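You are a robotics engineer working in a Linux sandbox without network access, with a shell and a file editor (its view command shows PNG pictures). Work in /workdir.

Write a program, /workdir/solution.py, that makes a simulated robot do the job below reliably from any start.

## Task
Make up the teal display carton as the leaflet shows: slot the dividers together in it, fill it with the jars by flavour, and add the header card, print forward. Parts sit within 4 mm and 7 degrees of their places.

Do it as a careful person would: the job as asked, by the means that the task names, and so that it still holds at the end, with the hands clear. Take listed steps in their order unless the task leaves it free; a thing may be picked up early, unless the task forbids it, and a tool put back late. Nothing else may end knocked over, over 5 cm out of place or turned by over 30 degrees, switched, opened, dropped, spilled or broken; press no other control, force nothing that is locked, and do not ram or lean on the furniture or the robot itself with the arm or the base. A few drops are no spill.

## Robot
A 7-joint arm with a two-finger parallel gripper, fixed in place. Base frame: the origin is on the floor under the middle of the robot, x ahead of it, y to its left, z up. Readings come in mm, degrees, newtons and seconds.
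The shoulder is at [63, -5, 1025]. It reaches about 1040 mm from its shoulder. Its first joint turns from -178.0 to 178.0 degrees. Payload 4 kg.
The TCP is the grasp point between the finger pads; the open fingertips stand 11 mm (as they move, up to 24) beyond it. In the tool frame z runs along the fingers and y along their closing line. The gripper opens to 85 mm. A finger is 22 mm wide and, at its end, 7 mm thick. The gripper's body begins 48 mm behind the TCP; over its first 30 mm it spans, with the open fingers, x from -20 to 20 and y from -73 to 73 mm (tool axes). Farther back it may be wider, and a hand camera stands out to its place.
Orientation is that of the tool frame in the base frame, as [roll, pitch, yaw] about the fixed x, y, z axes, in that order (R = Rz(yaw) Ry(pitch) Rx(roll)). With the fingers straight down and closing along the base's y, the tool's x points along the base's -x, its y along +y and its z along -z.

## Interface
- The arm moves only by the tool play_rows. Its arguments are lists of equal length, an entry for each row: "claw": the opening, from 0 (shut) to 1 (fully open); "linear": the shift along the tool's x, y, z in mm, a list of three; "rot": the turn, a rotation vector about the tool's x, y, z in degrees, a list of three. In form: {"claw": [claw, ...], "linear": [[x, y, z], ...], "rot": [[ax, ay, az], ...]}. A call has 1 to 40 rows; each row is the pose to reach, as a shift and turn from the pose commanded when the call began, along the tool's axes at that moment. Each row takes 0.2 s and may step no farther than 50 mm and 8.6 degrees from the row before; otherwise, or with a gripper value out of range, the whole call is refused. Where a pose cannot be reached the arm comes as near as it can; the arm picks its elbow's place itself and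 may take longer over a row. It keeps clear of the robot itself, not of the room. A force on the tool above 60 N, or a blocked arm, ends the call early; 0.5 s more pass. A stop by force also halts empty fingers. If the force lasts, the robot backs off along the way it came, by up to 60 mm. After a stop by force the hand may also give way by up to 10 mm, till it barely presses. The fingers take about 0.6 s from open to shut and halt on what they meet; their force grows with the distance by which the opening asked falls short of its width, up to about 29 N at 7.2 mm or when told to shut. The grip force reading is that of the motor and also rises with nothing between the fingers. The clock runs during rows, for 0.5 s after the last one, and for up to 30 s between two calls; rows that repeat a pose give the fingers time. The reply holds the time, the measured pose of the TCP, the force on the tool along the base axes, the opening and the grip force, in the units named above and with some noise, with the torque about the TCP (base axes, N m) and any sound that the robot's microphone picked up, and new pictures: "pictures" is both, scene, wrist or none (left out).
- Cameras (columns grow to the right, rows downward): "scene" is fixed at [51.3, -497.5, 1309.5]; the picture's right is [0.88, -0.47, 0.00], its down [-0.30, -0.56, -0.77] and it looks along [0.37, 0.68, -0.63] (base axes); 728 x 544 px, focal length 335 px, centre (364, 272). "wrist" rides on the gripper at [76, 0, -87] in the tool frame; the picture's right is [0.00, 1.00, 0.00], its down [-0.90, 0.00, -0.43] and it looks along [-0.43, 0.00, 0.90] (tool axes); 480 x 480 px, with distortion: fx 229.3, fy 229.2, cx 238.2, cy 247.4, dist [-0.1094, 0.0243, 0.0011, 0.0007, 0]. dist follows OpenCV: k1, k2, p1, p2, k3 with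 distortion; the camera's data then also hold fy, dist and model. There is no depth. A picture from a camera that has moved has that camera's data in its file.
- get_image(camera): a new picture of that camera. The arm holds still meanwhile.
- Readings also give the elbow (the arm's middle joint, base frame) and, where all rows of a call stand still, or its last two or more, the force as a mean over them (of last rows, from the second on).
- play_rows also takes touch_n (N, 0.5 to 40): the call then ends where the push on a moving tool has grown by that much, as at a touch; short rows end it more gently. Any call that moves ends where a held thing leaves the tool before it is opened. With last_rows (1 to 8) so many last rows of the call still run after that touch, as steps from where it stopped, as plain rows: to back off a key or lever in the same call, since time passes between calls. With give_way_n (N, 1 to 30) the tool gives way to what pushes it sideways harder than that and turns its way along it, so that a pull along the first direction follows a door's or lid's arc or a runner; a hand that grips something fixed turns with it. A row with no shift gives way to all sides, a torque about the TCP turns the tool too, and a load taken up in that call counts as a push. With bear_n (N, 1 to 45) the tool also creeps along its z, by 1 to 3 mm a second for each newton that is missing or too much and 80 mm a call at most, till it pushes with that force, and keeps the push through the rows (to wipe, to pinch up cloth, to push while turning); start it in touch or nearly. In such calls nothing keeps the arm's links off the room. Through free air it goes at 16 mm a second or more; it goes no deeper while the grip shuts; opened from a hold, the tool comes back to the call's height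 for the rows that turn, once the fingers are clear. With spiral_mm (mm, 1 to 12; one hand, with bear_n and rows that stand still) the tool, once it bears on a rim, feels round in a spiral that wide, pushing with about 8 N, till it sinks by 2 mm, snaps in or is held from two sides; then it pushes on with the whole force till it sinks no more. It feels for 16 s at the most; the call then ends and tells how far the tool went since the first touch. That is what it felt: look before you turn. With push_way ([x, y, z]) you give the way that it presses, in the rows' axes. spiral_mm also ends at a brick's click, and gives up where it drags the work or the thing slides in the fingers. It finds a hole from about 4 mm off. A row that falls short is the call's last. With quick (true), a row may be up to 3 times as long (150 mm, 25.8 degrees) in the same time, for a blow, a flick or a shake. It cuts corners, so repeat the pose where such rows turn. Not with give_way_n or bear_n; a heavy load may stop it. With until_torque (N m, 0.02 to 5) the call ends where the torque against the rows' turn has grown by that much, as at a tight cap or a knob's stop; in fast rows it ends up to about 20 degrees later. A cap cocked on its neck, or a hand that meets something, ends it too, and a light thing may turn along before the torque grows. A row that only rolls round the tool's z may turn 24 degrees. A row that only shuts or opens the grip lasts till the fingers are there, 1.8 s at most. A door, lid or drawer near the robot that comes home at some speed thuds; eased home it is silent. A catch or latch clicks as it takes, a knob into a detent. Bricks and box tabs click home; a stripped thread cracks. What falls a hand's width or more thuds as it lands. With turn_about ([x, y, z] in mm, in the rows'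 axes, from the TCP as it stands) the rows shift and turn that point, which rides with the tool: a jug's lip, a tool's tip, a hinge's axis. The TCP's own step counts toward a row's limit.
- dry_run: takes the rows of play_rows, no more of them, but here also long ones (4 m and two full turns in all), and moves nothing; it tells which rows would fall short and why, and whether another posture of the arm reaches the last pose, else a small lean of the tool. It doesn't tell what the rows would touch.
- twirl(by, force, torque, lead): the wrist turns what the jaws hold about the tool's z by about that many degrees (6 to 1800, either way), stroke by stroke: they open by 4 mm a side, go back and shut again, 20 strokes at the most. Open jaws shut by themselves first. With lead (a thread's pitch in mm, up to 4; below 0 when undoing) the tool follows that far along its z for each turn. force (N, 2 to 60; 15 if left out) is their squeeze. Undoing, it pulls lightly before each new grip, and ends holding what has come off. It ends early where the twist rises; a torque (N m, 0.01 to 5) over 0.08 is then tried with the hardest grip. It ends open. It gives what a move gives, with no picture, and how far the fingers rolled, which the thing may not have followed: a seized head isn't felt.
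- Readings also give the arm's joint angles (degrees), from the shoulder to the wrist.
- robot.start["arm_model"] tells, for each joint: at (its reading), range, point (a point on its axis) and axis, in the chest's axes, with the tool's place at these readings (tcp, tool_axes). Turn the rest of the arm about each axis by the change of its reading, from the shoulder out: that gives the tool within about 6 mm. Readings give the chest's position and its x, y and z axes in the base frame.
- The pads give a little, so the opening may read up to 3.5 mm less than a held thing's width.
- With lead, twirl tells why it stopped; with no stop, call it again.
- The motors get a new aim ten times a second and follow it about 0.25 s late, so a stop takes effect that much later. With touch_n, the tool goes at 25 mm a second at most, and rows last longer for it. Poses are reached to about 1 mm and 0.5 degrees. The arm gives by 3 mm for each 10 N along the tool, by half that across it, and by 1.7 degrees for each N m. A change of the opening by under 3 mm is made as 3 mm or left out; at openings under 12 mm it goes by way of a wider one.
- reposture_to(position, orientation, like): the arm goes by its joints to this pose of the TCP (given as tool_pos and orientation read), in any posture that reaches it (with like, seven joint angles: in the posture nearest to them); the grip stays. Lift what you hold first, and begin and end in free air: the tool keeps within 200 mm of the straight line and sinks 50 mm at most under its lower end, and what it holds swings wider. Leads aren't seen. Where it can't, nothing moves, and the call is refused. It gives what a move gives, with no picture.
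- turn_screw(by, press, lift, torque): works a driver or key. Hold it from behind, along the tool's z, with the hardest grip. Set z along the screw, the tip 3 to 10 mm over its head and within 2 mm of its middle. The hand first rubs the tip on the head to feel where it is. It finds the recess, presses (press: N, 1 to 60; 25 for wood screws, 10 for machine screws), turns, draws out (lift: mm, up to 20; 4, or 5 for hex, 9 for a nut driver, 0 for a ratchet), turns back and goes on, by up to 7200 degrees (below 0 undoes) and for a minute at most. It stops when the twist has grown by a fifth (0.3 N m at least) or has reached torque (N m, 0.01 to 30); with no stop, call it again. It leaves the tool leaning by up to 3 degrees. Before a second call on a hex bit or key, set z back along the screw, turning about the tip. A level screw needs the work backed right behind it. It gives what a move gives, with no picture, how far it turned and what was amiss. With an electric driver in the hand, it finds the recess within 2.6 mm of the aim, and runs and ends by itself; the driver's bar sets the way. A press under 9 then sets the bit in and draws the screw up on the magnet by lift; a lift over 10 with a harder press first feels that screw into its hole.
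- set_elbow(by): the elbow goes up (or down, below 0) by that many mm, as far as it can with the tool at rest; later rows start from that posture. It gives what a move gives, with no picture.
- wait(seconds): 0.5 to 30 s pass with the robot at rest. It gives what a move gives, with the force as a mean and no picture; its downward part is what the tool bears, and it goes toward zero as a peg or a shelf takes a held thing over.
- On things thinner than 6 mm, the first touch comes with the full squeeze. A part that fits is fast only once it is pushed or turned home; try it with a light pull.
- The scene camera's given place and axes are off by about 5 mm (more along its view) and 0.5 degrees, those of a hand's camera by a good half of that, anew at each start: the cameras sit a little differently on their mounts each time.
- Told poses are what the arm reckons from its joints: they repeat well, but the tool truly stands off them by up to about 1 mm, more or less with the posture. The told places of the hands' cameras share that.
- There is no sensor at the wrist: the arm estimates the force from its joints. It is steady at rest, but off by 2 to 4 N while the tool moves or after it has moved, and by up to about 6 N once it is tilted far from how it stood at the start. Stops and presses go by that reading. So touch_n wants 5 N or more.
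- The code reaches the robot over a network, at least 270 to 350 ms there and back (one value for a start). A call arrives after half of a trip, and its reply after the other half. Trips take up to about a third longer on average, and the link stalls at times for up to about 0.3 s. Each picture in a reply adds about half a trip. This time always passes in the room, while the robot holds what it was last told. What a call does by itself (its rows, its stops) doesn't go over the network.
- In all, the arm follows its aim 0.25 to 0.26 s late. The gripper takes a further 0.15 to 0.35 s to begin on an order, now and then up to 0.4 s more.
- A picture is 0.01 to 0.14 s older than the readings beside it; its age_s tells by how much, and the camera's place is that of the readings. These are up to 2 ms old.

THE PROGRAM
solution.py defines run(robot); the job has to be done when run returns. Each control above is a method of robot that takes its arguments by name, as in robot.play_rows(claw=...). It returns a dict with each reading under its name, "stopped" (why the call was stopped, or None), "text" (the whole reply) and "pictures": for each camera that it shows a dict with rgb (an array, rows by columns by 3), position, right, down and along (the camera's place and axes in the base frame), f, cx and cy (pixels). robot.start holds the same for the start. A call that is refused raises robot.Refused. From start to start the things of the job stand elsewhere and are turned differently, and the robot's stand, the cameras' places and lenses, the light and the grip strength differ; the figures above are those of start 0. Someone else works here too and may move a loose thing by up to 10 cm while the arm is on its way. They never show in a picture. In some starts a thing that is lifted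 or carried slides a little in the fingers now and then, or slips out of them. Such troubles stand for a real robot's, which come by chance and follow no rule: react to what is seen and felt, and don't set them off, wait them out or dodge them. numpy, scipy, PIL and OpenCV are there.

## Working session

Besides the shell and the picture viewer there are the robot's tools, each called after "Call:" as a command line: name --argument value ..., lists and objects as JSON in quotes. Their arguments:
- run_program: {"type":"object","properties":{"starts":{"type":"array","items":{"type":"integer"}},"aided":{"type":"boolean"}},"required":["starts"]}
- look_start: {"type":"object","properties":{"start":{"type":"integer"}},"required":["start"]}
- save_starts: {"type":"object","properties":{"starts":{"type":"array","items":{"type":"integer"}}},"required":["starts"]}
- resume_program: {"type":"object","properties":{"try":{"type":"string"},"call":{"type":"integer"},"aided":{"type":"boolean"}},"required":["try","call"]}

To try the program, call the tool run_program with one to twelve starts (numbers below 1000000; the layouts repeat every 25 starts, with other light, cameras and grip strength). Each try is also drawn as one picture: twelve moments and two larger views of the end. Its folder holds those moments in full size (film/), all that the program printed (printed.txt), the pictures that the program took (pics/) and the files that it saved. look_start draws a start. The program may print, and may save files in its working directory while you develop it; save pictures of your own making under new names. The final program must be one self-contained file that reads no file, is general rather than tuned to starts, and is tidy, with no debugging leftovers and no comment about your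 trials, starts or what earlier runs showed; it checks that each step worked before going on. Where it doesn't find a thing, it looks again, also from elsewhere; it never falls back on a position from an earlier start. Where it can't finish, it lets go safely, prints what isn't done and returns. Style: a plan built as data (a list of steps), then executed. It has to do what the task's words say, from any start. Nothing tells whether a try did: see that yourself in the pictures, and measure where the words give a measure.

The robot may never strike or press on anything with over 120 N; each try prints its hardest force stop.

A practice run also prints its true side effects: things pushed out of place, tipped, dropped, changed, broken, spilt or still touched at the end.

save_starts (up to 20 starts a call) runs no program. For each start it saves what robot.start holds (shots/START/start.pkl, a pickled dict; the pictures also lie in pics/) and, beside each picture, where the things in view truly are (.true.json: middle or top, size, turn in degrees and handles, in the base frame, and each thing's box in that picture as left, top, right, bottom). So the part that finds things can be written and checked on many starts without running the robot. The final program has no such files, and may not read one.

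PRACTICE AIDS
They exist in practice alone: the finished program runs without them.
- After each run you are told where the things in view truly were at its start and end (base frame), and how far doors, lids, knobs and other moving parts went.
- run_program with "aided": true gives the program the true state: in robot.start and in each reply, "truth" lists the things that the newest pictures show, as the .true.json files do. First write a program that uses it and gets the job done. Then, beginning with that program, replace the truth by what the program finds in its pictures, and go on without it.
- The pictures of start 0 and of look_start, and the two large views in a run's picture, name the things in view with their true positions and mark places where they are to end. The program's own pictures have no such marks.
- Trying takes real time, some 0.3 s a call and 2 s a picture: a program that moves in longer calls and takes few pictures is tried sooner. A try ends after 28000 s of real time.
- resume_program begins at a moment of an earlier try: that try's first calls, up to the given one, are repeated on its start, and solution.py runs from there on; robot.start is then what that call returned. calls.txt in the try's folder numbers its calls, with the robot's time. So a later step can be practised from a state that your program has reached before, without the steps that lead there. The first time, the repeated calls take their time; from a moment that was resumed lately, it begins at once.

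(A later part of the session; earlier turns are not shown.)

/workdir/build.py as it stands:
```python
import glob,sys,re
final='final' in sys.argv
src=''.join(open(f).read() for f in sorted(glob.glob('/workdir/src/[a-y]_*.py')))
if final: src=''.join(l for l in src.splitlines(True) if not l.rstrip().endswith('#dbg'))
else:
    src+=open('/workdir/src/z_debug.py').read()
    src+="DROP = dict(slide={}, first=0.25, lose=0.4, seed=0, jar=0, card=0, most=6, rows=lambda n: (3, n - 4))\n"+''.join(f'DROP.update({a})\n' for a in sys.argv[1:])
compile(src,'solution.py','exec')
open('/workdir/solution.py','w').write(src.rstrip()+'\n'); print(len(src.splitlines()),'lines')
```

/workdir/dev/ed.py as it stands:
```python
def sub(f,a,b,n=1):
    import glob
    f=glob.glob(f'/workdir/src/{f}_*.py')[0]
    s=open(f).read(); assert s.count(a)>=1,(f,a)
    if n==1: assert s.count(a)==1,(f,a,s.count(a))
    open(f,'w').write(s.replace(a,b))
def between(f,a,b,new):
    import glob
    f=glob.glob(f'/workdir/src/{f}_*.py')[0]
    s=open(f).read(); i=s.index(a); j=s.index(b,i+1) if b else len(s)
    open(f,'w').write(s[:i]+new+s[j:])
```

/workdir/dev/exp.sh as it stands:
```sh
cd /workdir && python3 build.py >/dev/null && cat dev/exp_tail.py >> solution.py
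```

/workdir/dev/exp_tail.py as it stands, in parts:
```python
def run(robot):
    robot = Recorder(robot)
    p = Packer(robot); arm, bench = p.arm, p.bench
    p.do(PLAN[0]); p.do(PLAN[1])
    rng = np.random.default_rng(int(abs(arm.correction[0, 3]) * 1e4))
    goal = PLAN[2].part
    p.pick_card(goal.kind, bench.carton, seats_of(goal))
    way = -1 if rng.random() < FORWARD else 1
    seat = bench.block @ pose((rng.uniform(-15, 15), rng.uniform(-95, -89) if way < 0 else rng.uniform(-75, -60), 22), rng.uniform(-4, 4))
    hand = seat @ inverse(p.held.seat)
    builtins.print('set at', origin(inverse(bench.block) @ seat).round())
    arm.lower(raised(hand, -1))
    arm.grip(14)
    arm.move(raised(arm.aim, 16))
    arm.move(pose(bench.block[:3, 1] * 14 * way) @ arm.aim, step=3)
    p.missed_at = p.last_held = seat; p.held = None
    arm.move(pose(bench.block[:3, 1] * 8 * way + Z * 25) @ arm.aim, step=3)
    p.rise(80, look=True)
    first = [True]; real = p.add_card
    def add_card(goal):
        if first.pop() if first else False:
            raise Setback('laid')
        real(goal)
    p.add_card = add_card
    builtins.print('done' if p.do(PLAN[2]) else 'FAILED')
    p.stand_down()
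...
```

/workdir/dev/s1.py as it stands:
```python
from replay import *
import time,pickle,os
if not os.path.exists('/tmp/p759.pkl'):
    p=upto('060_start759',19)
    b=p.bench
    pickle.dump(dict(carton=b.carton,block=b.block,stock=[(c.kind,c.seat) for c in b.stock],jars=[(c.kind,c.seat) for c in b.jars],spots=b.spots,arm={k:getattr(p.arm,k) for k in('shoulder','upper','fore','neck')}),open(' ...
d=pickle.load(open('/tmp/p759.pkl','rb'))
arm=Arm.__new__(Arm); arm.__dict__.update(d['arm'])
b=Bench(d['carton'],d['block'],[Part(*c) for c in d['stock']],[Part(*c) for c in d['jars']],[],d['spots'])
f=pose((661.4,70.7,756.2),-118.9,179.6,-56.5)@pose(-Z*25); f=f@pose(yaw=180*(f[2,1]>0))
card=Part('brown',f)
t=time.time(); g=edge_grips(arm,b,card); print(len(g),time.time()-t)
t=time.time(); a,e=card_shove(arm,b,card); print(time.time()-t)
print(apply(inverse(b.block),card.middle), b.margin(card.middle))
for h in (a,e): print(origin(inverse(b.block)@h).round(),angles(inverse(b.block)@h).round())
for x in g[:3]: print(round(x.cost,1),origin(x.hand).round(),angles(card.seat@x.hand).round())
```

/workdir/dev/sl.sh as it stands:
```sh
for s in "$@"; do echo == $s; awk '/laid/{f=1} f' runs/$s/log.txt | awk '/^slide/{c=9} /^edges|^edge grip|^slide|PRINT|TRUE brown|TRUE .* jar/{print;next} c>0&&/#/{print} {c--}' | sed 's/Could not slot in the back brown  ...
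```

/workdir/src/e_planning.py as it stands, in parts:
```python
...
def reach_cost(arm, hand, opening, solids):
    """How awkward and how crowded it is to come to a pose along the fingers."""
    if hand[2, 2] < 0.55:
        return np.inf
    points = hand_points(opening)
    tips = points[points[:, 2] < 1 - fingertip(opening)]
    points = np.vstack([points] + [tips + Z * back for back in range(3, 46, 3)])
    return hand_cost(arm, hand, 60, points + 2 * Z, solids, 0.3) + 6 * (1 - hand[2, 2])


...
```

Call:
run_program --starts '[774,775,776,777]' --aided true

```text
start 774: the program ran to its end; ended at 923 s after 166 calls; force stops 0; side effects: none; picture: runs/064_start774/film.png
truly, at the start (base frame, mm): display carton middle [560.0, -170.0, 767.0], turned -48.0 degrees; brown divider strip middle [711.0, 53.0, 771.0], turned -157.0 degrees; white divider strip middle [743.0, -22.0, 771.0], turned -157.0 degrees; brown divider strip middle [727.0, 15.0, 771.0], turned -157.0 degrees; white divider strip middle [760.0, -60.0, 771.0], turned -157.0 degrees; header card middle [775.0, -96.0, 821.0], turned -157.0 degrees; orange trial jar middle [679.0, 144.0, 782.0], turned -10.0 degrees; orange trial jar middle [442.0, -81.0, 782.0], turned -49.0 degrees; orange trial jar middle [421.0, -352.0, 782.0], turned -17.0 degrees; lemon trial jar middle [489.0, -20.0, 782.0], turned 164.0 degrees; lemon trial jar middle [408.0, -247.0, 782.0], turned 39.0 degrees; lemon trial jar middle [513.0, -418.0, 782.0], turned -54.0 degrees; guava trial jar middle [584.0, 83.0, 782.0], turned -11.0 degrees; guava trial jar middle [382.0, -139.0, 782.0], turned -56.0 degrees; guava trial jar middle [325.0, -207.0, 782.0], turned -24.0 degrees
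truly, at the end (base frame, mm): display carton middle [560.0, -170.0, 767.0], turned -48.0 degrees; brown divider strip middle [751.0, 60.0, 775.0], turned -156.0 degrees; white divider strip middle [739.0, -14.0, 771.0], turned -156.0 degrees; brown divider strip middle [724.0, 23.0, 771.0], turned -156.0 degrees; white divider strip middle [756.0, -51.0, 771.0], turned -156.0 degrees; header card middle [771.0, -85.0, 821.0], turned -156.0 degrees; orange trial jar middle [679.0, 144.0, 782.0], turned -10.0 degrees; orange trial jar middle [442.0, -81.0, 782.0], turned -49.0 degrees; orange trial jar middle [421.0, -352.0, 782.0], turned -17.0 degrees; lemon trial jar middle [489.0, -20.0, 782.0], turned 164.0 degrees; lemon trial jar middle [408.0, -247.0, 782.0], turned 39.0 degrees; lemon trial jar middle [513.0, -418.0, 782.0], turned -54.0 degrees; guava trial jar middle [584.0, 83.0, 782.0], turned -11.0 degrees; guava trial jar middle [382.0, -139.0, 782.0], turned -56.0 degrees; guava trial jar middle [325.0, -207.0, 782.0], turned -24.0 degrees; slotted block middle [740.0, -17.0, 751.0], turned -156.0 degrees
set at [  7. -71.  22.]
laid
the brown card has slipped out of the fingers
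the fallen brown card had to be shoved free
the brown card has slipped out of the fingers
the fallen brown card had to be shoved free
the brown card has slipped out of the fingers
the fallen brown card had to be shoved free
FAILED

start 775: the program ran to its end; ended at 915 s after 178 calls; force stops 0; side effects: none; picture: runs/064_start775/film.png
truly, at the start (base frame, mm): display carton middle [611.0, -192.0, 767.0], turned -135.0 degrees; brown divider strip middle [736.0, -29.0, 771.0], turned -136.0 degrees; white divider strip middle [793.0, -88.0, 771.0], turned -136.0 degrees; brown divider strip middle [765.0, -58.0, 771.0], turned -136.0 degrees; white divider strip middle [821.0, -118.0, 771.0], turned -136.0 degrees; header card middle [848.0, -146.0, 821.0], turned -136.0 degrees; orange trial jar middle [736.0, 63.0, 782.0], turned -147.0 degrees; orange trial jar middle [502.0, -54.0, 782.0], turned -55.0 degrees; orange trial jar middle [488.0, -331.0, 782.0], turned -27.0 degrees; lemon trial jar middle [567.0, -6.0, 782.0], turned -37.0 degrees; lemon trial jar middle [448.0, -249.0, 782.0], turned -74.0 degrees; lemon trial jar middle [577.0, -376.0, 782.0], turned -14.0 degrees; guava trial jar middle [649.0, 27.0, 782.0], turned -29.0 degrees; guava trial jar middle [454.0, -118.0, 782.0], turned 138.0 degrees; guava trial jar middle [331.0, -239.0, 782.0], turned -50.0 degrees; slotted block middle [795.0, -90.0, 751.0], turned -136.0 degrees
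truly, at the end (base frame, mm): display carton middle [606.0, -199.0, 767.0], turned -135.0 degrees; brown divider strip middle [624.0, -216.0, 769.0], turned -135.0 degrees; white divider strip middle [795.0, -88.0, 771.0], turned -136.0 degrees; brown divider strip middle [766.0, -58.0, 771.0], turned -136.0 degrees; white divider strip middle [823.0, -118.0, 771.0], turned -136.0 degrees; header card middle [849.0, -145.0, 821.0], turned -136.0 degrees; orange trial jar middle [736.0, 63.0, 782.0], turned -147.0 degrees; orange trial jar middle [502.0, -54.0, 782.0], turned -55.0 degrees; orange trial jar middle [488.0, -331.0, 782.0], turned -27.0 degrees; lemon trial jar middle [567.0, -6.0, 782.0], turned -37.0 degrees; lemon trial jar middle [448.0, -249.0, 782.0], turned -74.0 degrees; lemon trial jar middle [577.0, -376.0, 782.0], turned -14.0 degrees; guava trial jar middle [649.0, 27.0, 782.0], turned -29.0 degrees; guava trial jar middle [454.0, -118.0, 782.0], turned 138.0 degrees; guava trial jar middle [331.0, -239.0, 782.0], turned -50.0 degrees; drink mix display leaflet middle [823.0, -412.0, 873.0], turned -140.0 degrees
set at [ -4. -68.  22.]
laid
the fingers did not shut on the brown card
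the fallen brown card had to be shoved free
the fingers did not shut on the brown card
the fallen brown card had to be shoved free
done

start 776: the program ran to its end; ended at 443 s after 103 calls; force stops 0; side effects: none; picture: runs/064_start776/film.png
truly, at the start (base frame, mm): display carton middle [620.0, -198.0, 767.0], turned -144.0 degrees; brown divider strip middle [749.0, 72.0, 771.0], turned -166.0 degrees; white divider strip middle [768.0, -7.0, 771.0], turned -166.0 degrees; brown divider strip middle [759.0, 33.0, 771.0], turned -166.0 degrees; white divider strip middle [778.0, -47.0, 771.0], turned -166.0 degrees; header card middle [788.0, -85.0, 821.0], turned -166.0 degrees; orange trial jar middle [716.0, 178.0, 782.0], turned -51.0 degrees; orange trial jar middle [476.0, -43.0, 782.0], turned -47.0 degrees; orange trial jar middle [486.0, -304.0, 782.0], turned -25.0 degrees; lemon trial jar middle [520.0, 44.0, 782.0], turned 25.0 degrees; lemon trial jar middle [371.0, -237.0, 782.0], turned -71.0 degrees; lemon trial jar middle [576.0, -389.0, 782.0], turned -28.0 degrees; guava trial jar middle [577.0, 92.0, 782.0], turned -43.0 degrees; guava trial jar middle [397.0, -148.0, 782.0], turned -55.0 degrees; guava trial jar middle [301.0, -180.0, 782.0], turned 164.0 degrees; slotted block middle [769.0, -10.0, 751.0], turned -166.0 degrees
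truly, at the end (base frame, mm): display carton middle [619.0, -201.0, 767.0], turned -145.0 degrees; brown divider strip middle [633.0, -222.0, 769.0], turned -145.0 degrees; white divider strip middle [769.0, -9.0, 771.0], turned -165.0 degrees; brown divider strip middle [758.0, 30.0, 771.0], turned -166.0 degrees; white divider strip middle [779.0, -49.0, 771.0], turned -165.0 degrees; header card middle [788.0, -85.0, 821.0], turned -166.0 degrees; orange trial jar middle [716.0, 178.0, 782.0], turned -51.0 degrees; orange trial jar middle [476.0, -43.0, 782.0], turned -47.0 degrees; orange trial jar middle [486.0, -304.0, 782.0], turned -25.0 degrees; lemon trial jar middle [520.0, 44.0, 782.0], turned 25.0 degrees; lemon trial jar middle [371.0, -237.0, 782.0], turned -71.0 degrees; lemon trial jar middle [576.0, -389.0, 782.0], turned -28.0 degrees; guava trial jar middle [577.0, 92.0, 782.0], turned -43.0 degrees; guava trial jar middle [397.0, -148.0, 782.0], turned -55.0 degrees; guava trial jar middle [301.0, -180.0, 782.0], turned 164.0 degrees; drink mix display leaflet middle [786.0, -400.0, 873.0], turned -139.0 degrees
set at [ -7. -95.  22.]
laid
the brown card did not go in
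done

start 777: the program ran to its end; ended at 366 s after 80 calls; force stops 0; side effects: none; picture: runs/064_start777/film.png
truly, at the start (base frame, mm): display carton middle [565.0, -240.0, 767.0], turned -131.0 degrees; brown divider strip middle [745.0, -4.0, 771.0], turned -158.0 degrees; white divider strip middle [775.0, -80.0, 771.0], turned -158.0 degrees; brown divider strip middle [760.0, -42.0, 771.0], turned -158.0 degrees; white divider strip middle [790.0, -119.0, 771.0], turned -158.0 degrees; header card middle [805.0, -155.0, 821.0], turned -158.0 degrees; orange trial jar middle [711.0, 93.0, 782.0], turned -47.0 degrees; orange trial jar middle [461.0, -86.0, 782.0], turned -54.0 degrees; orange trial jar middle [366.0, -365.0, 782.0], turned 70.0 degrees; lemon trial jar middle [529.0, -32.0, 782.0], turned -37.0 degrees; lemon trial jar middle [364.0, -248.0, 782.0], turned 112.0 degrees; lemon trial jar middle [497.0, -418.0, 782.0], turned 70.0 degrees; guava trial jar middle [581.0, 48.0, 782.0], turned -119.0 degrees; guava trial jar middle [334.0, -160.0, 782.0], turned 84.0 degrees; guava trial jar middle [271.0, -225.0, 782.0], turned 115.0 degrees; slotted block middle [776.0, -83.0, 751.0], turned -158.0 degrees
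truly, at the end (base frame, mm): display carton middle [561.0, -247.0, 767.0], turned -131.0 degrees; brown divider strip middle [580.0, -262.0, 769.0], turned -131.0 degrees; white divider strip middle [776.0, -81.0, 771.0], turned -158.0 degrees; brown divider strip middle [760.0, -43.0, 771.0], turned -158.0 degrees; white divider strip middle [791.0, -119.0, 771.0], turned -158.0 degrees; header card middle [805.0, -154.0, 821.0], turned -158.0 degrees; orange trial jar middle [711.0, 93.0, 782.0], turned -47.0 degrees; orange trial jar middle [461.0, -86.0, 782.0], turned -54.0 degrees; orange trial jar middle [366.0, -365.0, 782.0], turned 70.0 degrees; lemon trial jar middle [529.0, -32.0, 782.0], turned -37.0 degrees; lemon trial jar middle [364.0, -248.0, 782.0], turned 112.0 degrees; lemon trial jar middle [497.0, -418.0, 782.0], turned 70.0 degrees; guava trial jar middle [581.0, 48.0, 782.0], turned -119.0 degrees; guava trial jar middle [334.0, -160.0, 782.0], turned 84.0 degrees; guava trial jar middle [271.0, -225.0, 782.0], turned 115.0 degrees; drink mix display leaflet middle [760.0, -430.0, 873.0], turned -137.0 degrees
set at [  4. -93.  22.]
laid
done
```

```bash
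cd /workdir && N=42 sh dev/sl.sh 064_start774 | grep -v "#.*op 0.00  $"; N=30 sh dev/sl.sh 064_start775| grep -v "#.*op 0.00  $"; N=7 sh dev/sl.sh 064_start776 064_start777; grep -n -A16 "^edges" runs/064_start775/log.txt | head -18 | cut -c1-170
```

```text
== 064_start774
PRINT laid
edges 5.92 [0 -6.43 29.22] <713.1 31.6 783.0|23.7 0.2 0.0> 43.45
TRUE brown  (715.0, 32.0, 775.0) -157.00 58
TRUE brown  (728.0, 14.0, 771.0) -157.00 4
TRUE brown  (713.0, 35.0, 779.0) -156.00 47
TRUE brown  (726.0, 17.0, 771.0) -156.00 3
edge grip <-0.0 -0.7 1.4|-0.1 -0.0 -0.1> 41.60
TRUE brown  (713.0, 36.0, 775.0) -156.00 57
PRINT the brown card has slipped out of the fingers
slide <617.9 -6.7 799.0|-65.9 -0.0 0.0> <633.5 0.2 799.0|-65.9 -0.0 0.0>
TRUE brown  (727.0, 42.0, 775.0) -156.00 57
PRINT the fallen brown card had to be shoved free
edges 6.38 [0 -6.35 29.2] <725.6 40.9 783.3|23.8 0.0 0.0> 43.35
TRUE brown  (726.0, 45.0, 779.0) -156.00 47
TRUE brown  (725.0, 20.0, 771.0) -156.00 3
edge grip <0.3 -0.6 1.2|0.0 0.1 0.1> 41.60
TRUE brown  (724.0, 45.0, 776.0) -156.00 55
TRUE brown  (723.0, 20.0, 771.0) -156.00 1
PRINT the brown card has slipped out of the fingers
slide <629.3 2.2 799.6|-65.6 -0.0 0.0> <644.8 9.2 799.6|-65.6 -0.0 0.0>
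TRUE brown  (738.0, 51.0, 775.0) -156.00 58
TRUE brown  (724.0, 20.0, 771.0) -156.00 4
TRUE brown  (739.0, 51.0, 775.0) -156.00 57
TRUE brown  (724.0, 20.0, 771.0) -156.00 3
PRINT the fallen brown card had to be shoved free
edges 5.83 [0 -6.17 29.17] <737.5 50.5 783.4|24.1 0.1 0.0> 43.12
TRUE brown  (737.0, 56.0, 781.0) -156.00 38
TRUE brown  (724.0, 23.0, 771.0) -156.00 3
edge grip <1.0 -1.1 0.2|-0.1 0.3 -0.1> 42.40
TRUE brown  (736.0, 55.0, 777.0) -156.00 51
TRUE brown  (722.0, 24.0, 773.0) -156.00 3
PRINT the brown card has slipped out of the fingers
TRUE brown  (737.0, 54.0, 775.0) -156.00 57
== 064_start775
PRINT laid
edges 5.72 [0 -11.71 29.26] <751.5 -38.5 788.1|44.6 -0.0 -13.4> 48.01
TRUE brown  (754.0, -40.0, 776.0) -136.00 56
TRUE brown  (765.0, -60.0, 771.0) -136.00 2
TRUE brown  (753.0, -40.0, 776.0) -136.00 53
TRUE brown  (752.0, -39.0, 778.0) -136.00 49
TRUE brown  (764.0, -59.0, 771.0) -136.00 3
edge grip <0.1 -2.0 23.0|-0.1 0.2 -0.3> 44.80
TRUE brown  (754.0, -40.0, 776.0) -136.00 55
TRUE brown  (766.0, -60.0, 771.0) -136.00 1
TRUE brown  (754.0, -40.0, 775.0) -136.00 56
TRUE brown  (766.0, -60.0, 771.0) -136.00 2
PRINT the fingers did not shut on the brown card
slide <680.8 -112.2 799.9|-45.4 -0.0 0.0> <692.9 -100.2 799.9|-45.4 -0.0 0.0>
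TRUE brown  (754.0, -41.0, 775.0) -136.00 57
TRUE brown  (766.0, -29.0, 775.0) -136.00 58
TRUE brown  (766.0, -60.0, 771.0) -136.00 4
TRUE brown  (766.0, -29.0, 775.0) -136.00 57
PRINT the fallen brown card had to be shoved free
edges 6.67 [0 -11.71 29.26] <763.9 -26.2 788.0|44.5 -0.0 -14.2> 48.01
edge grip <0.1 -0.3 23.3|0.1 -0.1 0.0> 44.80
PRINT the fingers did not shut on the brown card
slide <693.2 -100.2 799.4|-45.5 -0.0 0.0> <709.6 -84.1 799.4|-45.5 -0.0 0.0>
== 064_start776
PRINT laid
edges 3.95 [-74.76 -20.84 25] <671.0 97.5 761.8|14.9 0.0 0.0> 50.00
TRUE brown  (744.0, 117.0, 742.0) -166.00 90
edge grip <0.5 -0.3 -1.3|-0.0 0.1 -0.0> 50.40
TRUE brown  (744.0, 117.0, 810.0) -166.00 90
TRUE brown  (609.0, -267.0, 838.0) 171.00 90
TRUE brown  (609.0, -267.0, 796.0) 171.00 90
== 064_start777
PRINT laid
edges 3.95 [-74.76 -20.84 25] <655.5 1.2 761.3|26.7 0.0 0.0> 50.00
TRUE brown  (723.0, 35.0, 742.0) -154.00 90
edge grip <0.2 -0.1 -0.1|0.1 0.2 0.2> 50.00
TRUE brown  (722.0, 35.0, 814.0) -153.00 90
TRUE brown  (568.0, -311.0, 839.0) -176.00 90
TRUE brown  (569.0, -310.0, 796.0) -176.00 90
133:edges 5.72 [0 -11.71 29.26] <751.5 -38.5 788.1|44.6 -0.0 -13.4> 48.01
134-  #45 play_ 13  t219 [743.8 -30.8 832.1] F [2.8 2 0.6] op 56.40 q [5 56 8 59 4 57 41]  
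135-      miss [-0.05 0.41 0.3] [-0.02 0.08 0.02]
136-  #46 play_ 13 T t222 [749.3 -35.4 806.2] F [1.7 0 0.3] op 56.80 q [4 58 8 59 4 54 41] stopped in row 9: the force on the tool changed by as much as was aske 
137-      TRUE brown divider strip (754.0, -40.0, 776.0) -136.00 56
138-      TRUE brown divider strip (765.0, -60.0, 771.0) -136.00 2
139-      TRUE header card (848.0, -145.0, 821.0) -136.00 4
140-      miss [0.64 -0.54 23.46] [-0.42 -0.21 -0.05]
141-  #47 play_ 1  t223 [747.3 -35.2 807.3] F [0.2 1.8 0.3] op 56.40 q [4 58 7 59 4 54 42]  
142-      TRUE brown divider strip (753.0, -40.0, 776.0) -136.00 53
143-      miss [-1.28 1.24 -0.14] [0.5 0.19 0.05]
144-  #48 play_ 2  t224 [749.2 -36 811] F [0.9 -0.1 3.9] op 44.80 q [4 58 8 59 4 54 41]  
145-      TRUE brown divider strip (752.0, -39.0, 778.0) -136.00 49
146-      TRUE brown divider strip (764.0, -59.0, 771.0) -136.00 3
147-      miss [-0.22 -1.73 3.03] [-0 -0.02 -0.11]
148-edge grip <0.1 -2.0 23.0|-0.1 0.2 -0.3> 44.80
149-  #49 play_ 2  t226 [748.8 -34.9 807.8] F [1 1.8 0.4] op 56.00 q [4 58 7 58 4 55 41]  
--
```

```bash
cd /workdir/dev && python3 - <<'E'
from ed import *
sub('e','''    points = np.vstack([points] + [tips + Z * back for back in range(3, 46, 3)])
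''','''    points = np.vstack([points, points[points[:, 2] < 10] * (1, 0.8, 1)] + [tips + Z * back for back in range(3, 46, 3)])
''')
sub('e','"""How awkward and how crowded it is to come to a pose along the fingers."""','"""How awkward and how crowded it is to come to a pose along the fingers and to shut them a little."""')
E
cd .. && python3 build.py && cd dev && python3 s1.py; cd ..; sed -i 's/^FORWARD = .*/FORWARD = 0.35/; s/rng.uniform(-95, -89)/rng.uniform(-92, -88)/' dev/exp_tail.py; sh dev/exp.sh
```

```text
2420 lines
2 1.0246403217315674
13.004316091537476
[  12.92 -109.82   15.22] 65.3299575299101
[ 13. -76.  53.] [180.  -0.   0.]
[  13. -119.   53.] [180.  -0.   0.]
11.9 [75. -6. 21.] [61.  0.  0.]
13.9 [75. -6. 21.] [-119.   -0.    0.]
```

Call:
run_program --starts '[774,775,778,779,780]' --aided true

```text
start 774: the program ran to its end; ended at 694 s after 130 calls; force stops 0; side effects: none; picture: runs/065_start774/film.png
truly, at the start (base frame, mm): display carton middle [560.0, -170.0, 767.0], turned -48.0 degrees; brown divider strip middle [711.0, 53.0, 771.0], turned -157.0 degrees; white divider strip middle [743.0, -22.0, 771.0], turned -157.0 degrees; brown divider strip middle [727.0, 15.0, 771.0], turned -157.0 degrees; white divider strip middle [760.0, -60.0, 771.0], turned -157.0 degrees; header card middle [775.0, -96.0, 821.0], turned -157.0 degrees; orange trial jar middle [679.0, 144.0, 782.0], turned -10.0 degrees; orange trial jar middle [442.0, -81.0, 782.0], turned -49.0 degrees; orange trial jar middle [421.0, -352.0, 782.0], turned -17.0 degrees; lemon trial jar middle [489.0, -20.0, 782.0], turned 164.0 degrees; lemon trial jar middle [408.0, -247.0, 782.0], turned 39.0 degrees; lemon trial jar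 middle [513.0, -418.0, 782.0], turned -54.0 degrees; guava trial jar middle [584.0, 83.0, 782.0], turned -11.0 degrees; guava trial jar middle [382.0, -139.0, 782.0], turned -56.0 degrees; guava trial jar middle [325.0, -207.0, 782.0], turned -24.0 degrees
truly, at the end (base frame, mm): display carton middle [558.0, -166.0, 767.0], turned -47.0 degrees; brown divider strip middle [576.0, -150.0, 769.0], turned 133.0 degrees; white divider strip middle [744.0, -24.0, 771.0], turned -156.0 degrees; brown divider strip middle [727.0, 14.0, 771.0], turned -156.0 degrees; white divider strip middle [760.0, -61.0, 771.0], turned -156.0 degrees; header card middle [775.0, -95.0, 821.0], turned -156.0 degrees; orange trial jar middle [679.0, 144.0, 782.0], turned -10.0 degrees; orange trial jar middle [442.0, -81.0, 782.0], turned -49.0 degrees; orange trial jar middle [421.0, -352.0, 782.0], turned -17.0 degrees; lemon trial jar middle [489.0, -20.0, 782.0], turned 164.0 degrees; lemon trial jar middle [408.0, -247.0, 782.0], turned 39.0 degrees; lemon trial jar middle [513.0, -418.0, 782.0], turned -54.0 degrees; guava trial jar middle [584.0, 83.0, 782.0], turned -11.0 degrees; guava trial jar middle [382.0, -139.0, 782.0], turned -56.0 degrees; guava trial jar middle [325.0, -207.0, 782.0], turned -24.0 degrees; slotted block middle [745.0, -26.0, 751.0], turned -156.0 degrees
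set at [ -5. -90.  22.]
laid
the fingers did not shut on the brown card
the fallen brown card had to be shoved free
done

start 775: the program ran to its end; ended at 367 s after 83 calls; force stops 0; side effects: none; picture: runs/065_start775/film.png
truly, at the start (base frame, mm): display carton middle [611.0, -192.0, 767.0], turned -135.0 degrees; brown divider strip middle [736.0, -29.0, 771.0], turned -136.0 degrees; white divider strip middle [793.0, -88.0, 771.0], turned -136.0 degrees; brown divider strip middle [765.0, -58.0, 771.0], turned -136.0 degrees; white divider strip middle [821.0, -118.0, 771.0], turned -136.0 degrees; header card middle [848.0, -146.0, 821.0], turned -136.0 degrees; orange trial jar middle [736.0, 63.0, 782.0], turned -147.0 degrees; orange trial jar middle [502.0, -54.0, 782.0], turned -55.0 degrees; orange trial jar middle [488.0, -331.0, 782.0], turned -27.0 degrees; lemon trial jar middle [567.0, -6.0, 782.0], turned -37.0 degrees; lemon trial jar middle [448.0, -249.0, 782.0], turned -74.0 degrees; lemon trial jar middle [577.0, -376.0, 782.0], turned -14.0 degrees; guava trial jar middle [649.0, 27.0, 782.0], turned -29.0 degrees; guava trial jar middle [454.0, -118.0, 782.0], turned 138.0 degrees; guava trial jar middle [331.0, -239.0, 782.0], turned -50.0 degrees; slotted block middle [795.0, -90.0, 751.0], turned -136.0 degrees
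truly, at the end (base frame, mm): display carton middle [606.0, -200.0, 767.0], turned -134.0 degrees; brown divider strip middle [624.0, -217.0, 769.0], turned -134.0 degrees; white divider strip middle [794.0, -89.0, 771.0], turned -136.0 degrees; brown divider strip middle [765.0, -60.0, 771.0], turned -136.0 degrees; white divider strip middle [822.0, -118.0, 771.0], turned -136.0 degrees; header card middle [848.0, -145.0, 821.0], turned -136.0 degrees; orange trial jar middle [736.0, 63.0, 782.0], turned -147.0 degrees; orange trial jar middle [502.0, -54.0, 782.0], turned -55.0 degrees; orange trial jar middle [488.0, -331.0, 782.0], turned -27.0 degrees; lemon trial jar middle [567.0, -6.0, 782.0], turned -37.0 degrees; lemon trial jar middle [448.0, -249.0, 782.0], turned -74.0 degrees; lemon trial jar middle [577.0, -376.0, 782.0], turned -14.0 degrees; guava trial jar middle [649.0, 27.0, 782.0], turned -29.0 degrees; guava trial jar middle [454.0, -118.0, 782.0], turned 138.0 degrees; guava trial jar middle [331.0, -239.0, 782.0], turned -50.0 degrees; drink mix display leaflet middle [823.0, -412.0, 873.0], turned -140.0 degrees
set at [  5. -90.  22.]
laid
done

start 778: the program ran to its end; ended at 942 s after 156 calls; force stops 0; side effects: none; picture: runs/065_start778/film.png
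truly, at the start (base frame, mm): display carton middle [673.0, -199.0, 767.0], turned -93.0 degrees; brown divider strip middle [583.0, 28.0, 771.0], turned -89.0 degrees; white divider strip middle [665.0, 29.0, 771.0], turned -89.0 degrees; brown divider strip middle [624.0, 28.0, 771.0], turned -89.0 degrees; white divider strip middle [706.0, 29.0, 771.0], turned -89.0 degrees; header card middle [745.0, 29.0, 821.0], turned -89.0 degrees; orange trial jar middle [637.0, 195.0, 782.0], turned 75.0 degrees; orange trial jar middle [507.0, -191.0, 782.0], turned -83.0 degrees; orange trial jar middle [670.0, -366.0, 782.0], turned 82.0 degrees; lemon trial jar middle [516.0, -113.0, 782.0], turned 24.0 degrees; lemon trial jar middle [583.0, -348.0, 782.0], turned -112.0 degrees; lemon trial jar middle [812.0, -363.0, 782.0], turned 58.0 degrees; guava trial jar middle [501.0, -12.0, 782.0], turned 5.0 degrees; guava trial jar middle [498.0, -282.0, 782.0], turned 74.0 degrees; guava trial jar middle [506.0, -365.0, 782.0], turned 79.0 degrees; slotted block middle [668.0, 29.0, 751.0], turned -89.0 degrees
truly, at the end (base frame, mm): display carton middle [672.0, -209.0, 767.0], turned -92.0 degrees; brown divider strip middle [697.0, -209.0, 769.0], turned -92.0 degrees; white divider strip middle [664.0, 29.0, 771.0], turned -90.0 degrees; brown divider strip middle [623.0, 28.0, 771.0], turned -90.0 degrees; white divider strip middle [705.0, 29.0, 771.0], turned -90.0 degrees; header card middle [748.0, 29.0, 821.0], turned -90.0 degrees; orange trial jar middle [637.0, 195.0, 782.0], turned 75.0 degrees; orange trial jar middle [507.0, -191.0, 782.0], turned -83.0 degrees; orange trial jar middle [670.0, -366.0, 782.0], turned 82.0 degrees; lemon trial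 jar middle [516.0, -113.0, 782.0], turned 24.0 degrees; lemon trial jar middle [583.0, -348.0, 782.0], turned -112.0 degrees; lemon trial jar middle [812.0, -363.0, 782.0], turned 58.0 degrees; guava trial jar middle [499.0, -12.0, 782.0], turned 6.0 degrees; guava trial jar middle [498.0, -282.0, 782.0], turned 74.0 degrees; guava trial jar middle [506.0, -365.0, 782.0], turned 79.0 degrees; drink mix display leaflet middle [906.0, -74.0, 873.0], turned -88.0 degrees
set at [ -7. -90.  22.]
laid
the fallen brown card is not in sight
the brown card has slipped out of the fingers
the brown card did not go in
done

start 779: the program ran to its end; ended at 499 s after 101 calls; force stops 0; side effects: none; picture: runs/065_start779/film.png
truly, at the start (base frame, mm): display carton middle [613.0, -155.0, 767.0], turned 137.0 degrees; brown divider strip middle [732.0, 22.0, 771.0], turned -129.0 degrees; white divider strip middle [796.0, -29.0, 771.0], turned -129.0 degrees; brown divider strip middle [764.0, -4.0, 771.0], turned -129.0 degrees; white divider strip middle [828.0, -55.0, 771.0], turned -129.0 degrees; header card middle [858.0, -79.0, 821.0], turned -129.0 degrees; orange trial jar middle [680.0, 127.0, 782.0], turned 172.0 degrees; orange trial jar middle [502.0, -64.0, 782.0], turned 118.0 degrees; orange trial jar middle [438.0, -302.0, 782.0], turned -36.0 degrees; lemon trial jar middle [534.0, 27.0, 782.0], turned -34.0 degrees; lemon trial jar middle [399.0, -230.0, 782.0], turned 135.0 degrees; lemon trial jar middle [540.0, -383.0, 782.0], turned 117.0 degrees; guava trial jar middle [608.0, 86.0, 782.0], turned -52.0 degrees; guava trial jar middle [398.0, -102.0, 782.0], turned 3.0 degrees; guava trial jar middle [342.0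, -177.0, 782.0], turned -93.0 degrees
truly, at the end (base frame, mm): display carton middle [613.0, -153.0, 767.0], turned 138.0 degrees; brown divider strip middle [597.0, -172.0, 769.0], turned 138.0 degrees; white divider strip middle [795.0, -29.0, 771.0], turned -129.0 degrees; brown divider strip middle [763.0, -3.0, 771.0], turned -129.0 degrees; white divider strip middle [827.0, -55.0, 771.0], turned -129.0 degrees; header card middle [857.0, -79.0, 821.0], turned -129.0 degrees; orange trial jar middle [680.0, 127.0, 782.0], turned 172.0 degrees; orange trial jar middle [502.0, -64.0, 782.0], turned 118.0 degrees; orange trial jar middle [438.0, -302.0, 782.0], turned -36.0 degrees; lemon trial jar middle [534.0, 27.0, 782.0], turned -34.0 degrees; lemon trial jar middle [399.0, -230.0, 782.0], turned 135.0 degrees; lemon trial jar middle [540.0, -383.0, 782.0], turned 117.0 degrees; guava trial jar middle [613.0, 143.0, 782.0], turned -52.0 degrees; guava trial jar middle [398.0, -102.0, 782.0], turned 3.0 degrees; guava trial jar middle [342.0, -177.0, 782.0], turned -93.0 degrees; drink mix display leaflet middle [787.0, -403.0, 873.0], turned -130.0 degrees
set at [ 14. -72.  22.]
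laid
the fallen brown card had to be shoved free
done

start 780: the program ran to its end; ended at 605 s after 115 calls; force stops 0; side effects: none; picture: runs/065_start780/film.png
truly, at the start (base frame, mm): display carton middle [623.0, 327.0, 767.0], turned -44.0 degrees; brown divider strip middle [413.0, 460.0, 771.0], turned -39.0 degrees; white divider strip middle [465.0, 524.0, 771.0], turned -39.0 degrees; brown divider strip middle [439.0, 492.0, 771.0], turned -39.0 degrees; white divider strip middle [491.0, 555.0, 771.0], turned -39.0 degrees; header card middle [516.0, 586.0, 821.0], turned -39.0 degrees; orange trial jar middle [329.0, 603.0, 782.0], turned -29.0 degrees; orange trial jar middle [492.0, 220.0, 782.0], turned 22.0 degrees; orange trial jar middle [774.0, 232.0, 782.0], turned -146.0 degrees; lemon trial jar middle [425.0, 284.0, 782.0], turned 51.0 degrees; lemon trial jar middle [652.0, 159.0, 782.0], turned 45.0 degrees; lemon trial jar middle [840.0, 285.0, 782.0], turned 47.0 degrees; guava trial jar middle [344.0, 338.0, 782.0], turned 149.0 degrees; guava trial jar middle [562.0, 180.0, 782.0], turned 33.0 degrees; guava trial jar middle [626.0, 71.0, 782.0], turned -140.0 degrees; slotted block middle [467.0, 526.0, 751.0], turned -39.0 degrees
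truly, at the end (base frame, mm): display carton middle [620.0, 331.0, 767.0], turned -44.0 degrees; brown divider strip middle [637.0, 349.0, 769.0], turned 136.0 degrees; white divider strip middle [464.0, 524.0, 771.0], turned -40.0 degrees; brown divider strip middle [438.0, 492.0, 771.0], turned -40.0 degrees; white divider strip middle [490.0, 556.0, 771.0], turned -40.0 degrees; header card middle [514.0, 584.0, 821.0], turned -40.0 degrees; orange trial jar middle [329.0, 603.0, 782.0], turned -29.0 degrees; orange trial jar middle [492.0, 220.0, 782.0], turned 22.0 degrees; orange trial jar middle [774.0, 232.0, 782.0], turned -146.0 degrees; lemon trial jar middle [425.0, 284.0, 782.0], turned 51.0 degrees; lemon trial jar middle [652.0, 159.0, 782.0], turned 45.0 degrees; lemon trial jar middle [840.0, 285.0, 782.0], turned 47.0 degrees; guava trial jar middle [344.0, 338.0, 782.0], turned 149.0 degrees; guava trial jar middle [562.0, 180.0, 782.0], turned 33.0 degrees; guava trial jar middle [626.0, 71.0, 782.0], turned -140.0 degrees; drink mix display leaflet middle [822.0, 539.0, 873.0], turned -45.0 degrees
set at [  4. -67.  22.]
laid
the fallen brown card had to be shoved free
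the fallen brown card had to be shoved free
done
```

```bash
cd /workdir && for s in 065_start774 065_start778 065_start780; do N=60 sh dev/sl.sh $s | grep -v "^#" | awk '/TRUE brown/{k=$NF; if(k<5) next} {print}' | head -19; done; grep "sight_fallen" runs/065_start778/log.txt | head -9; grep -n "TRUE guava\|laid" runs/065_start779/log.txt | head
```

```text
== 065_start774
PRINT laid
edges 5.46 [74.76 -20.84 25] <759.7 125.3 766.2|26.2 0.3 -8.5> 50.00
TRUE brown  (696.0, 91.0, 741.0) -154.00 90
edge grip <1.4 1.7 -1.4|0.2 0.1 0.5> 46.40
PRINT the fingers did not shut on the brown card
slide <606.1 39.0 764.0|-63.7 -15.0 0.0> <621.3 46.5 764.0|-63.7 -15.0 0.0>
TRUE brown  (704.0, 96.0, 741.0) -153.00 90
PRINT the fallen brown card had to be shoved free
edges 4.75 [56.07 -20.84 25] <753.2 121.1 761.5|27.1 0.0 0.0> 50.00
TRUE brown  (704.0, 97.0, 742.0) -153.00 90
edge grip <0.6 -0.2 -1.0|-0.0 0.4 -0.1> 50.00
TRUE brown  (703.0, 97.0, 810.0) -153.00 90
TRUE brown  (556.0, -241.0, 835.0) 177.00 90
TRUE brown  (557.0, -240.0, 796.0) 177.00 90
TRUE brown  (556.0, -240.0, 795.0) 177.00 90
TRUE brown  (556.0, -251.0, 811.0) 177.00 50
TRUE brown  (555.0, -265.0, 818.0) 177.00 45
TRUE brown  (556.0, -266.0, 869.0) 177.00 45
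== 065_start778
PRINT laid
PRINT the fallen brown card is not in sight
edges 6.26 [74.76 -8.29 20.54] <540.3 104.6 763.1|93.2 0.3 0.0> 45.46
TRUE brown  (544.0, 30.0, 753.0) -87.00 118
TRUE guava trial jar (500.0, -12.0, 782.0) 5.00 0
edge grip <0.2 0.2 -1.6|-0.1 0.0 -0.0> 45.20
TRUE brown  (545.0, 30.0, 821.0) -87.00 119
TRUE guava trial jar (499.0, -12.0, 782.0) 6.00 0
TRUE brown  (710.0, -166.0, 837.0) -48.00 90
TRUE brown  (706.0, -168.0, 797.0) -39.00 98
PRINT the brown card has slipped out of the fingers
TRUE brown  (706.0, -168.0, 795.0) -38.00 90
edges 0.00 [0 -20.84 25] <705.7 -167.9 816.4|-38.5 -0.1 0.4> 50.00
TRUE brown  (706.0, -168.0, 796.0) -38.00 91
edge grip <-0.3 0.3 -4.4|0.2 0.1 -0.0> 49.90
TRUE brown  (706.0, -168.0, 867.0) -38.00 91
TRUE brown  (709.0, -167.0, 838.0) -48.00 91
TRUE brown  (709.0, -166.0, 796.0) -47.00 91
== 065_start780
PRINT laid
slide <506.1 407.8 798.7|50.2 -0.0 0.0> <493.1 418.7 798.7|50.2 -0.0 0.0>
TRUE brown  (428.0, 473.0, 775.0) -40.00 58
TRUE brown  (415.0, 484.0, 775.0) -40.00 58
TRUE brown  (415.0, 484.0, 775.0) -40.00 57
PRINT the fallen brown card had to be shoved free
slide <492.1 419.3 799.2|50.0 -0.0 0.0> <479.1 430.2 799.2|50.0 -0.0 0.0>
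TRUE brown  (414.0, 485.0, 775.0) -40.00 58
TRUE brown  (401.0, 496.0, 775.0) -40.00 58
TRUE brown  (401.0, 496.0, 775.0) -40.00 57
PRINT the fallen brown card had to be shoved free
edges 5.11 [-74.76 -11.71 29.26] <341.0 542.7 786.3|140.0 -0.2 -12.6> 48.01
edge grip <-0.5 0.3 -5.2|0.1 0.1 0.1> 47.60
TRUE brown  (400.0, 496.0, 848.0) -40.00 57
TRUE brown  (636.0, 384.0, 839.0) 166.00 89
TRUE brown  (636.0, 384.0, 797.0) 166.00 89
TRUE brown  (637.0, 384.0, 795.0) 166.00 90
TRUE brown  (637.0, 385.0, 795.0) 167.00 90
sight_fallen 0.41 <541.3 87.5 752.9|88.2 173.7 61.6>
sight_fallen 0.38 <468.9 164.3 750.1|90.0 -179.9 61.5>
sight_fallen 0.39 <581.6 193.0 765.7|90.5 -176.9 0.7>
sight_fallen 0.39 <703.6 196.1 766.3|99.2 -28.4 -54.4>
sight_fallen 0.41 <668.8 -78.1 741.2|122.7 -127.8 -90.0>
sight_fallen 0.38 <584.6 192.2 763.5|79.9 10.7 -51.4>
sight_fallen 0.60 <544.5 30.2 755.3|94.6 -178.8 58.3>
sight_fallen 0.62 <544.5 30.0 753.3|93.7 -179.5 61.7>
sight_fallen 0.80 <705.7 -167.7 795.5|133.5 172.0 89.5>
13:      TRUE guava trial jar (608.0, 86.0, 782.0) -52.00 0
14:      TRUE guava trial jar (398.0, -102.0, 782.0) 3.00 0
15:      TRUE guava trial jar (342.0, -177.0, 782.0) -93.00 0
51:      TRUE guava trial jar (613.0, 143.0, 782.0) -52.00 0
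86:PRINT Could not slot in the back brown divider: laid
```

```bash
cd /workdir && cat dev/fedstat.py | head -30; python3 dev/fedstat.py 060 brown | cut -c1-170 | tail -22; grep -n "sight_carton\|TRUE display\|along\|^end\|PRINT\|=====" runs/060_start760/log.txt | sed -n 1,60p | cut -c1-130
```

```text
import glob,re,os,sys,numpy as np
rows=[]
for d in sorted(glob.glob('/workdir/runs/*')):
    k=os.path.basename(d)
    if k[:3] not in sys.argv[1].split(',') or not os.path.exists(d+'/log.txt'): continue
    log=open(d+'/log.txt').read()
    for sec in log.split('=====')[1:]:
        if sys.argv[2] not in sec.split('\n')[0]: continue
        for n,part in enumerate(re.findall(r'(.*?slot_in short \w+ [-\d.]+)',sec,re.S)):
            fed=[float(x) for x in re.findall(r'\nfed ([-\d.]+)',part)]
            al=re.findall(r'\nalong ([-\d.]+)',part)
            short=float(part.split()[-1])
            rows.append((k,n,fed,float(al[0]) if al else None,short))
print(len(rows),'tries')
ok=[r for r in rows if -1.6<r[4]<3]
print('ok',len(ok),'fed1',np.percentile([r[2][0] for r in ok],[0,10,50,90,100]).round(1),'fed2',np.percentile([r[2][1] for r in ok],[0,10,50,90,100]).round(1),'along',np.percentile([r[3] for r in ok],[0,10,50,90,100]).round(1))
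for r in rows:
    if r not in ok: print(r)
18 tries
ok 10 fed1 [-0.8 -0.7 -0.2  0.8  2. ] fed2 [-2.  -1.   0.6  1.5  2.1] along [-1.3 -0.9  0.   0.9  1.4]
('060_start756', 0, [0.4, 7.3], -0.67, 46.0)
('060_start760', 0, [-0.1], 5.08, 48.9)
('060_start760', 1, [-0.6, 4.4], -0.2, 44.0)
('060_start760', 0, [-0.8], 5.53, 48.9)
('060_start760', 1, [-0.7], 4.88, 49.1)
('060_start760', 2, [0.4], 6.26, 48.9)
('060_start760', 3, [-0.2], 5.35, 48.8)
('060_start760', 4, [-0.2], 6.28, 48.9)
1:      TRUE display carton (604.0, -209.0, 767.0) 142.00 0
17:===== find the carton
36:===== find the cards and the jars
48:===== slot in the back brown divider
79:sight_carton <604.3 -208.2 739.9|141.7 -0.0 0.0> moved <-0.4 0.2 0.0|-0.0 -0.0 0.0> 0.94
94:sight_carton <604.5 -208.5 739.9|141.7 -0.0 0.0> moved <-0.4 0.1 0.0|0.0 -0.0 0.0> 0.97
96:      TRUE display carton (603.0, -208.0, 767.0) 142.00 0
100:      TRUE display carton (598.0, -205.0, 767.0) 142.00 0
104:      TRUE display carton (596.0, -203.0, 767.0) 142.00 0
114:sight_carton <596.5 -202.9 739.9|141.3 -0.0 0.0> moved <6.3 0.6 0.0|-0.4 -0.0 0.0> 0.97
115:along 5.08
118:      TRUE display carton (595.0, -203.0, 767.0) 142.00 0
132:PRINT Could not slot in the back brown divider: the brown card did not go in
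166:sight_carton <596.3 -202.6 739.9|141.3 -0.0 0.0> moved <0.4 -0.1 0.0|-0.0 -0.0 0.0> 0.94
168:      TRUE display carton (596.0, -203.0, 766.0) 142.00 0
182:sight_carton <596.2 -202.8 739.9|141.3 -0.0 0.0> moved <-0.0 0.1 0.0|-0.0 -0.0 0.0> 1.00
184:      TRUE display carton (596.0, -204.0, 767.0) 142.00 0
191:      TRUE display carton (601.0, -208.0, 767.0) 142.00 0
201:sight_carton <601.4 -207.8 739.9|141.7 -0.0 0.0> moved <-1.2 0.7 0.0|0.4 -0.0 0.0> 0.92
202:along -0.20
204:      TRUE display carton (602.0, -209.0, 767.0) 142.00 0
211:      TRUE display carton (602.0, -209.0, 767.0) 143.00 0
218:      TRUE display carton (601.0, -210.0, 767.0) 143.00 0
224:      TRUE display carton (601.0, -209.0, 767.0) 143.00 0
238:PRINT Could not slot in the back brown divider: the brown card did not go in
247:      TRUE display carton (603.0, -209.0, 767.0) 143.00 0
272:sight_carton <603.8 -208.6 739.9|141.8 -0.0 0.0> moved <-2.3 -0.8 0.0|0.2 -0.0 0.0> 0.94
286:sight_carton <604.1 -209.0 739.9|142.0 -0.0 0.0> moved <-0.5 0.1 0.0|0.1 -0.0 0.0> 0.98
291:      TRUE display carton (600.0, -205.0, 767.0) 142.00 0
295:      TRUE display carton (598.0, -204.0, 767.0) 142.00 0
305:sight_carton <598.5 -203.7 739.9|141.4 -0.0 0.0> moved <1.7 -0.8 0.0|-0.6 -0.0 0.0> 0.98
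306:along 0.39
308:      TRUE display carton (597.0, -202.0, 767.0) 142.00 0
312:      TRUE display carton (597.0, -202.0, 767.0) 141.00 0
325:      TRUE display carton (598.0, -203.0, 767.0) 142.00 0
334:===== slot in the front brown divider
363:sight_carton <598.3 -202.2 739.9|140.8 -0.0 0.0> moved <1.1 -1.0 0.0|-0.6 -0.0 0.0> 0.99
378:sight_carton <598.5 -202.2 739.9|140.8 -0.0 0.0> moved <-0.1 -0.2 0.0|0.0 -0.0 0.0> 0.99
380:      TRUE display carton (598.0, -202.0, 767.0) 142.00 0
385:      TRUE display carton (594.0, -198.0, 767.0) 143.00 0
390:      TRUE display carton (592.0, -196.0, 767.0) 143.00 0
401:sight_carton <591.7 -195.5 739.9|142.7 -0.0 0.0> moved <5.9 -0.9 0.0|1.9 -0.0 0.0> 1.00
402:along 5.53
405:      TRUE display carton (591.0, -196.0, 767.0) 144.00 0
420:PRINT Could not slot in the front brown divider: the brown card did not go in
429:      TRUE display carton (592.0, -196.0, 767.0) 144.00 0
455:sight_carton <591.6 -195.4 739.9|142.8 -0.0 0.0> moved <0.2 -0.0 0.0|0.1 -0.0 0.0> 0.99
470:sight_carton <592.0 -195.2 739.9|142.8 -0.0 0.0> moved <-0.2 -0.4 0.0|-0.0 -0.0 0.0> 1.00
475:      TRUE display carton (596.0, -199.0, 767.0) 142.00 0
480:      TRUE display carton (601.0, -202.0, 767.0) 141.00 0
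491:sight_carton <601.1 -201.6 739.9|140.5 -0.0 0.0> moved <-5.1 -0.4 0.0|-2.3 -0.0 0.0> 0.94
492:along 4.88
508:PRINT Could not slot in the front brown divider: the brown card did not go in
542:sight_carton <601.6 -201.5 739.9|140.4 -0.0 0.0> moved <-0.3 -0.4 0.0|-0.1 -0.0 0.0> 0.99
544:      TRUE display carton (602.0, -202.0, 767.0) 141.00 0
558:sight_carton <602.0 -201.7 739.9|140.4 -0.0 0.0> moved <-0.4 -0.1 0.0|-0.0 -0.0 0.0> 0.98
560:      TRUE display carton (601.0, -201.0, 767.0) 141.00 0
564:      TRUE display carton (597.0, -197.0, 767.0) 143.00 0
569:      TRUE display carton (593.0, -194.0, 767.0) 144.00 0
580:sight_carton <593.2 -192.8 739.9|142.9 -0.0 0.0> moved <6.4 -1.2 0.0|2.5 -0.0 0.0> 0.99
```

```bash
cd /workdir && for l in 401 491 580; do head -$l runs/060_start760/log.txt | grep "  #.*P " | tail -1 | cut -c1-60; done; N=$(for l in 401 491; do head -$l runs/060_start760/log.txt | grep "  #.*P " | tail -1 | sed 's/ *#\([0-9]*\).*/\1/'; done); python3 dev/rec.py 060_start760 2 1.5 $(for n in $N; do echo $n@60,40,420,400; done)
```

```text
  #76 play_ 9 TP t359 [612.1 -171 839.5] F [1.3 0.3 0.3] op 
  #90 play_ 9 TP t420 [618.9 -174.9 839.9] F [-1.1 -1.1 -0.3
  #104 play_ 8 TP t479 [613.4 -169.1 839.6] F [1.3 -0.2 0.4]
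```

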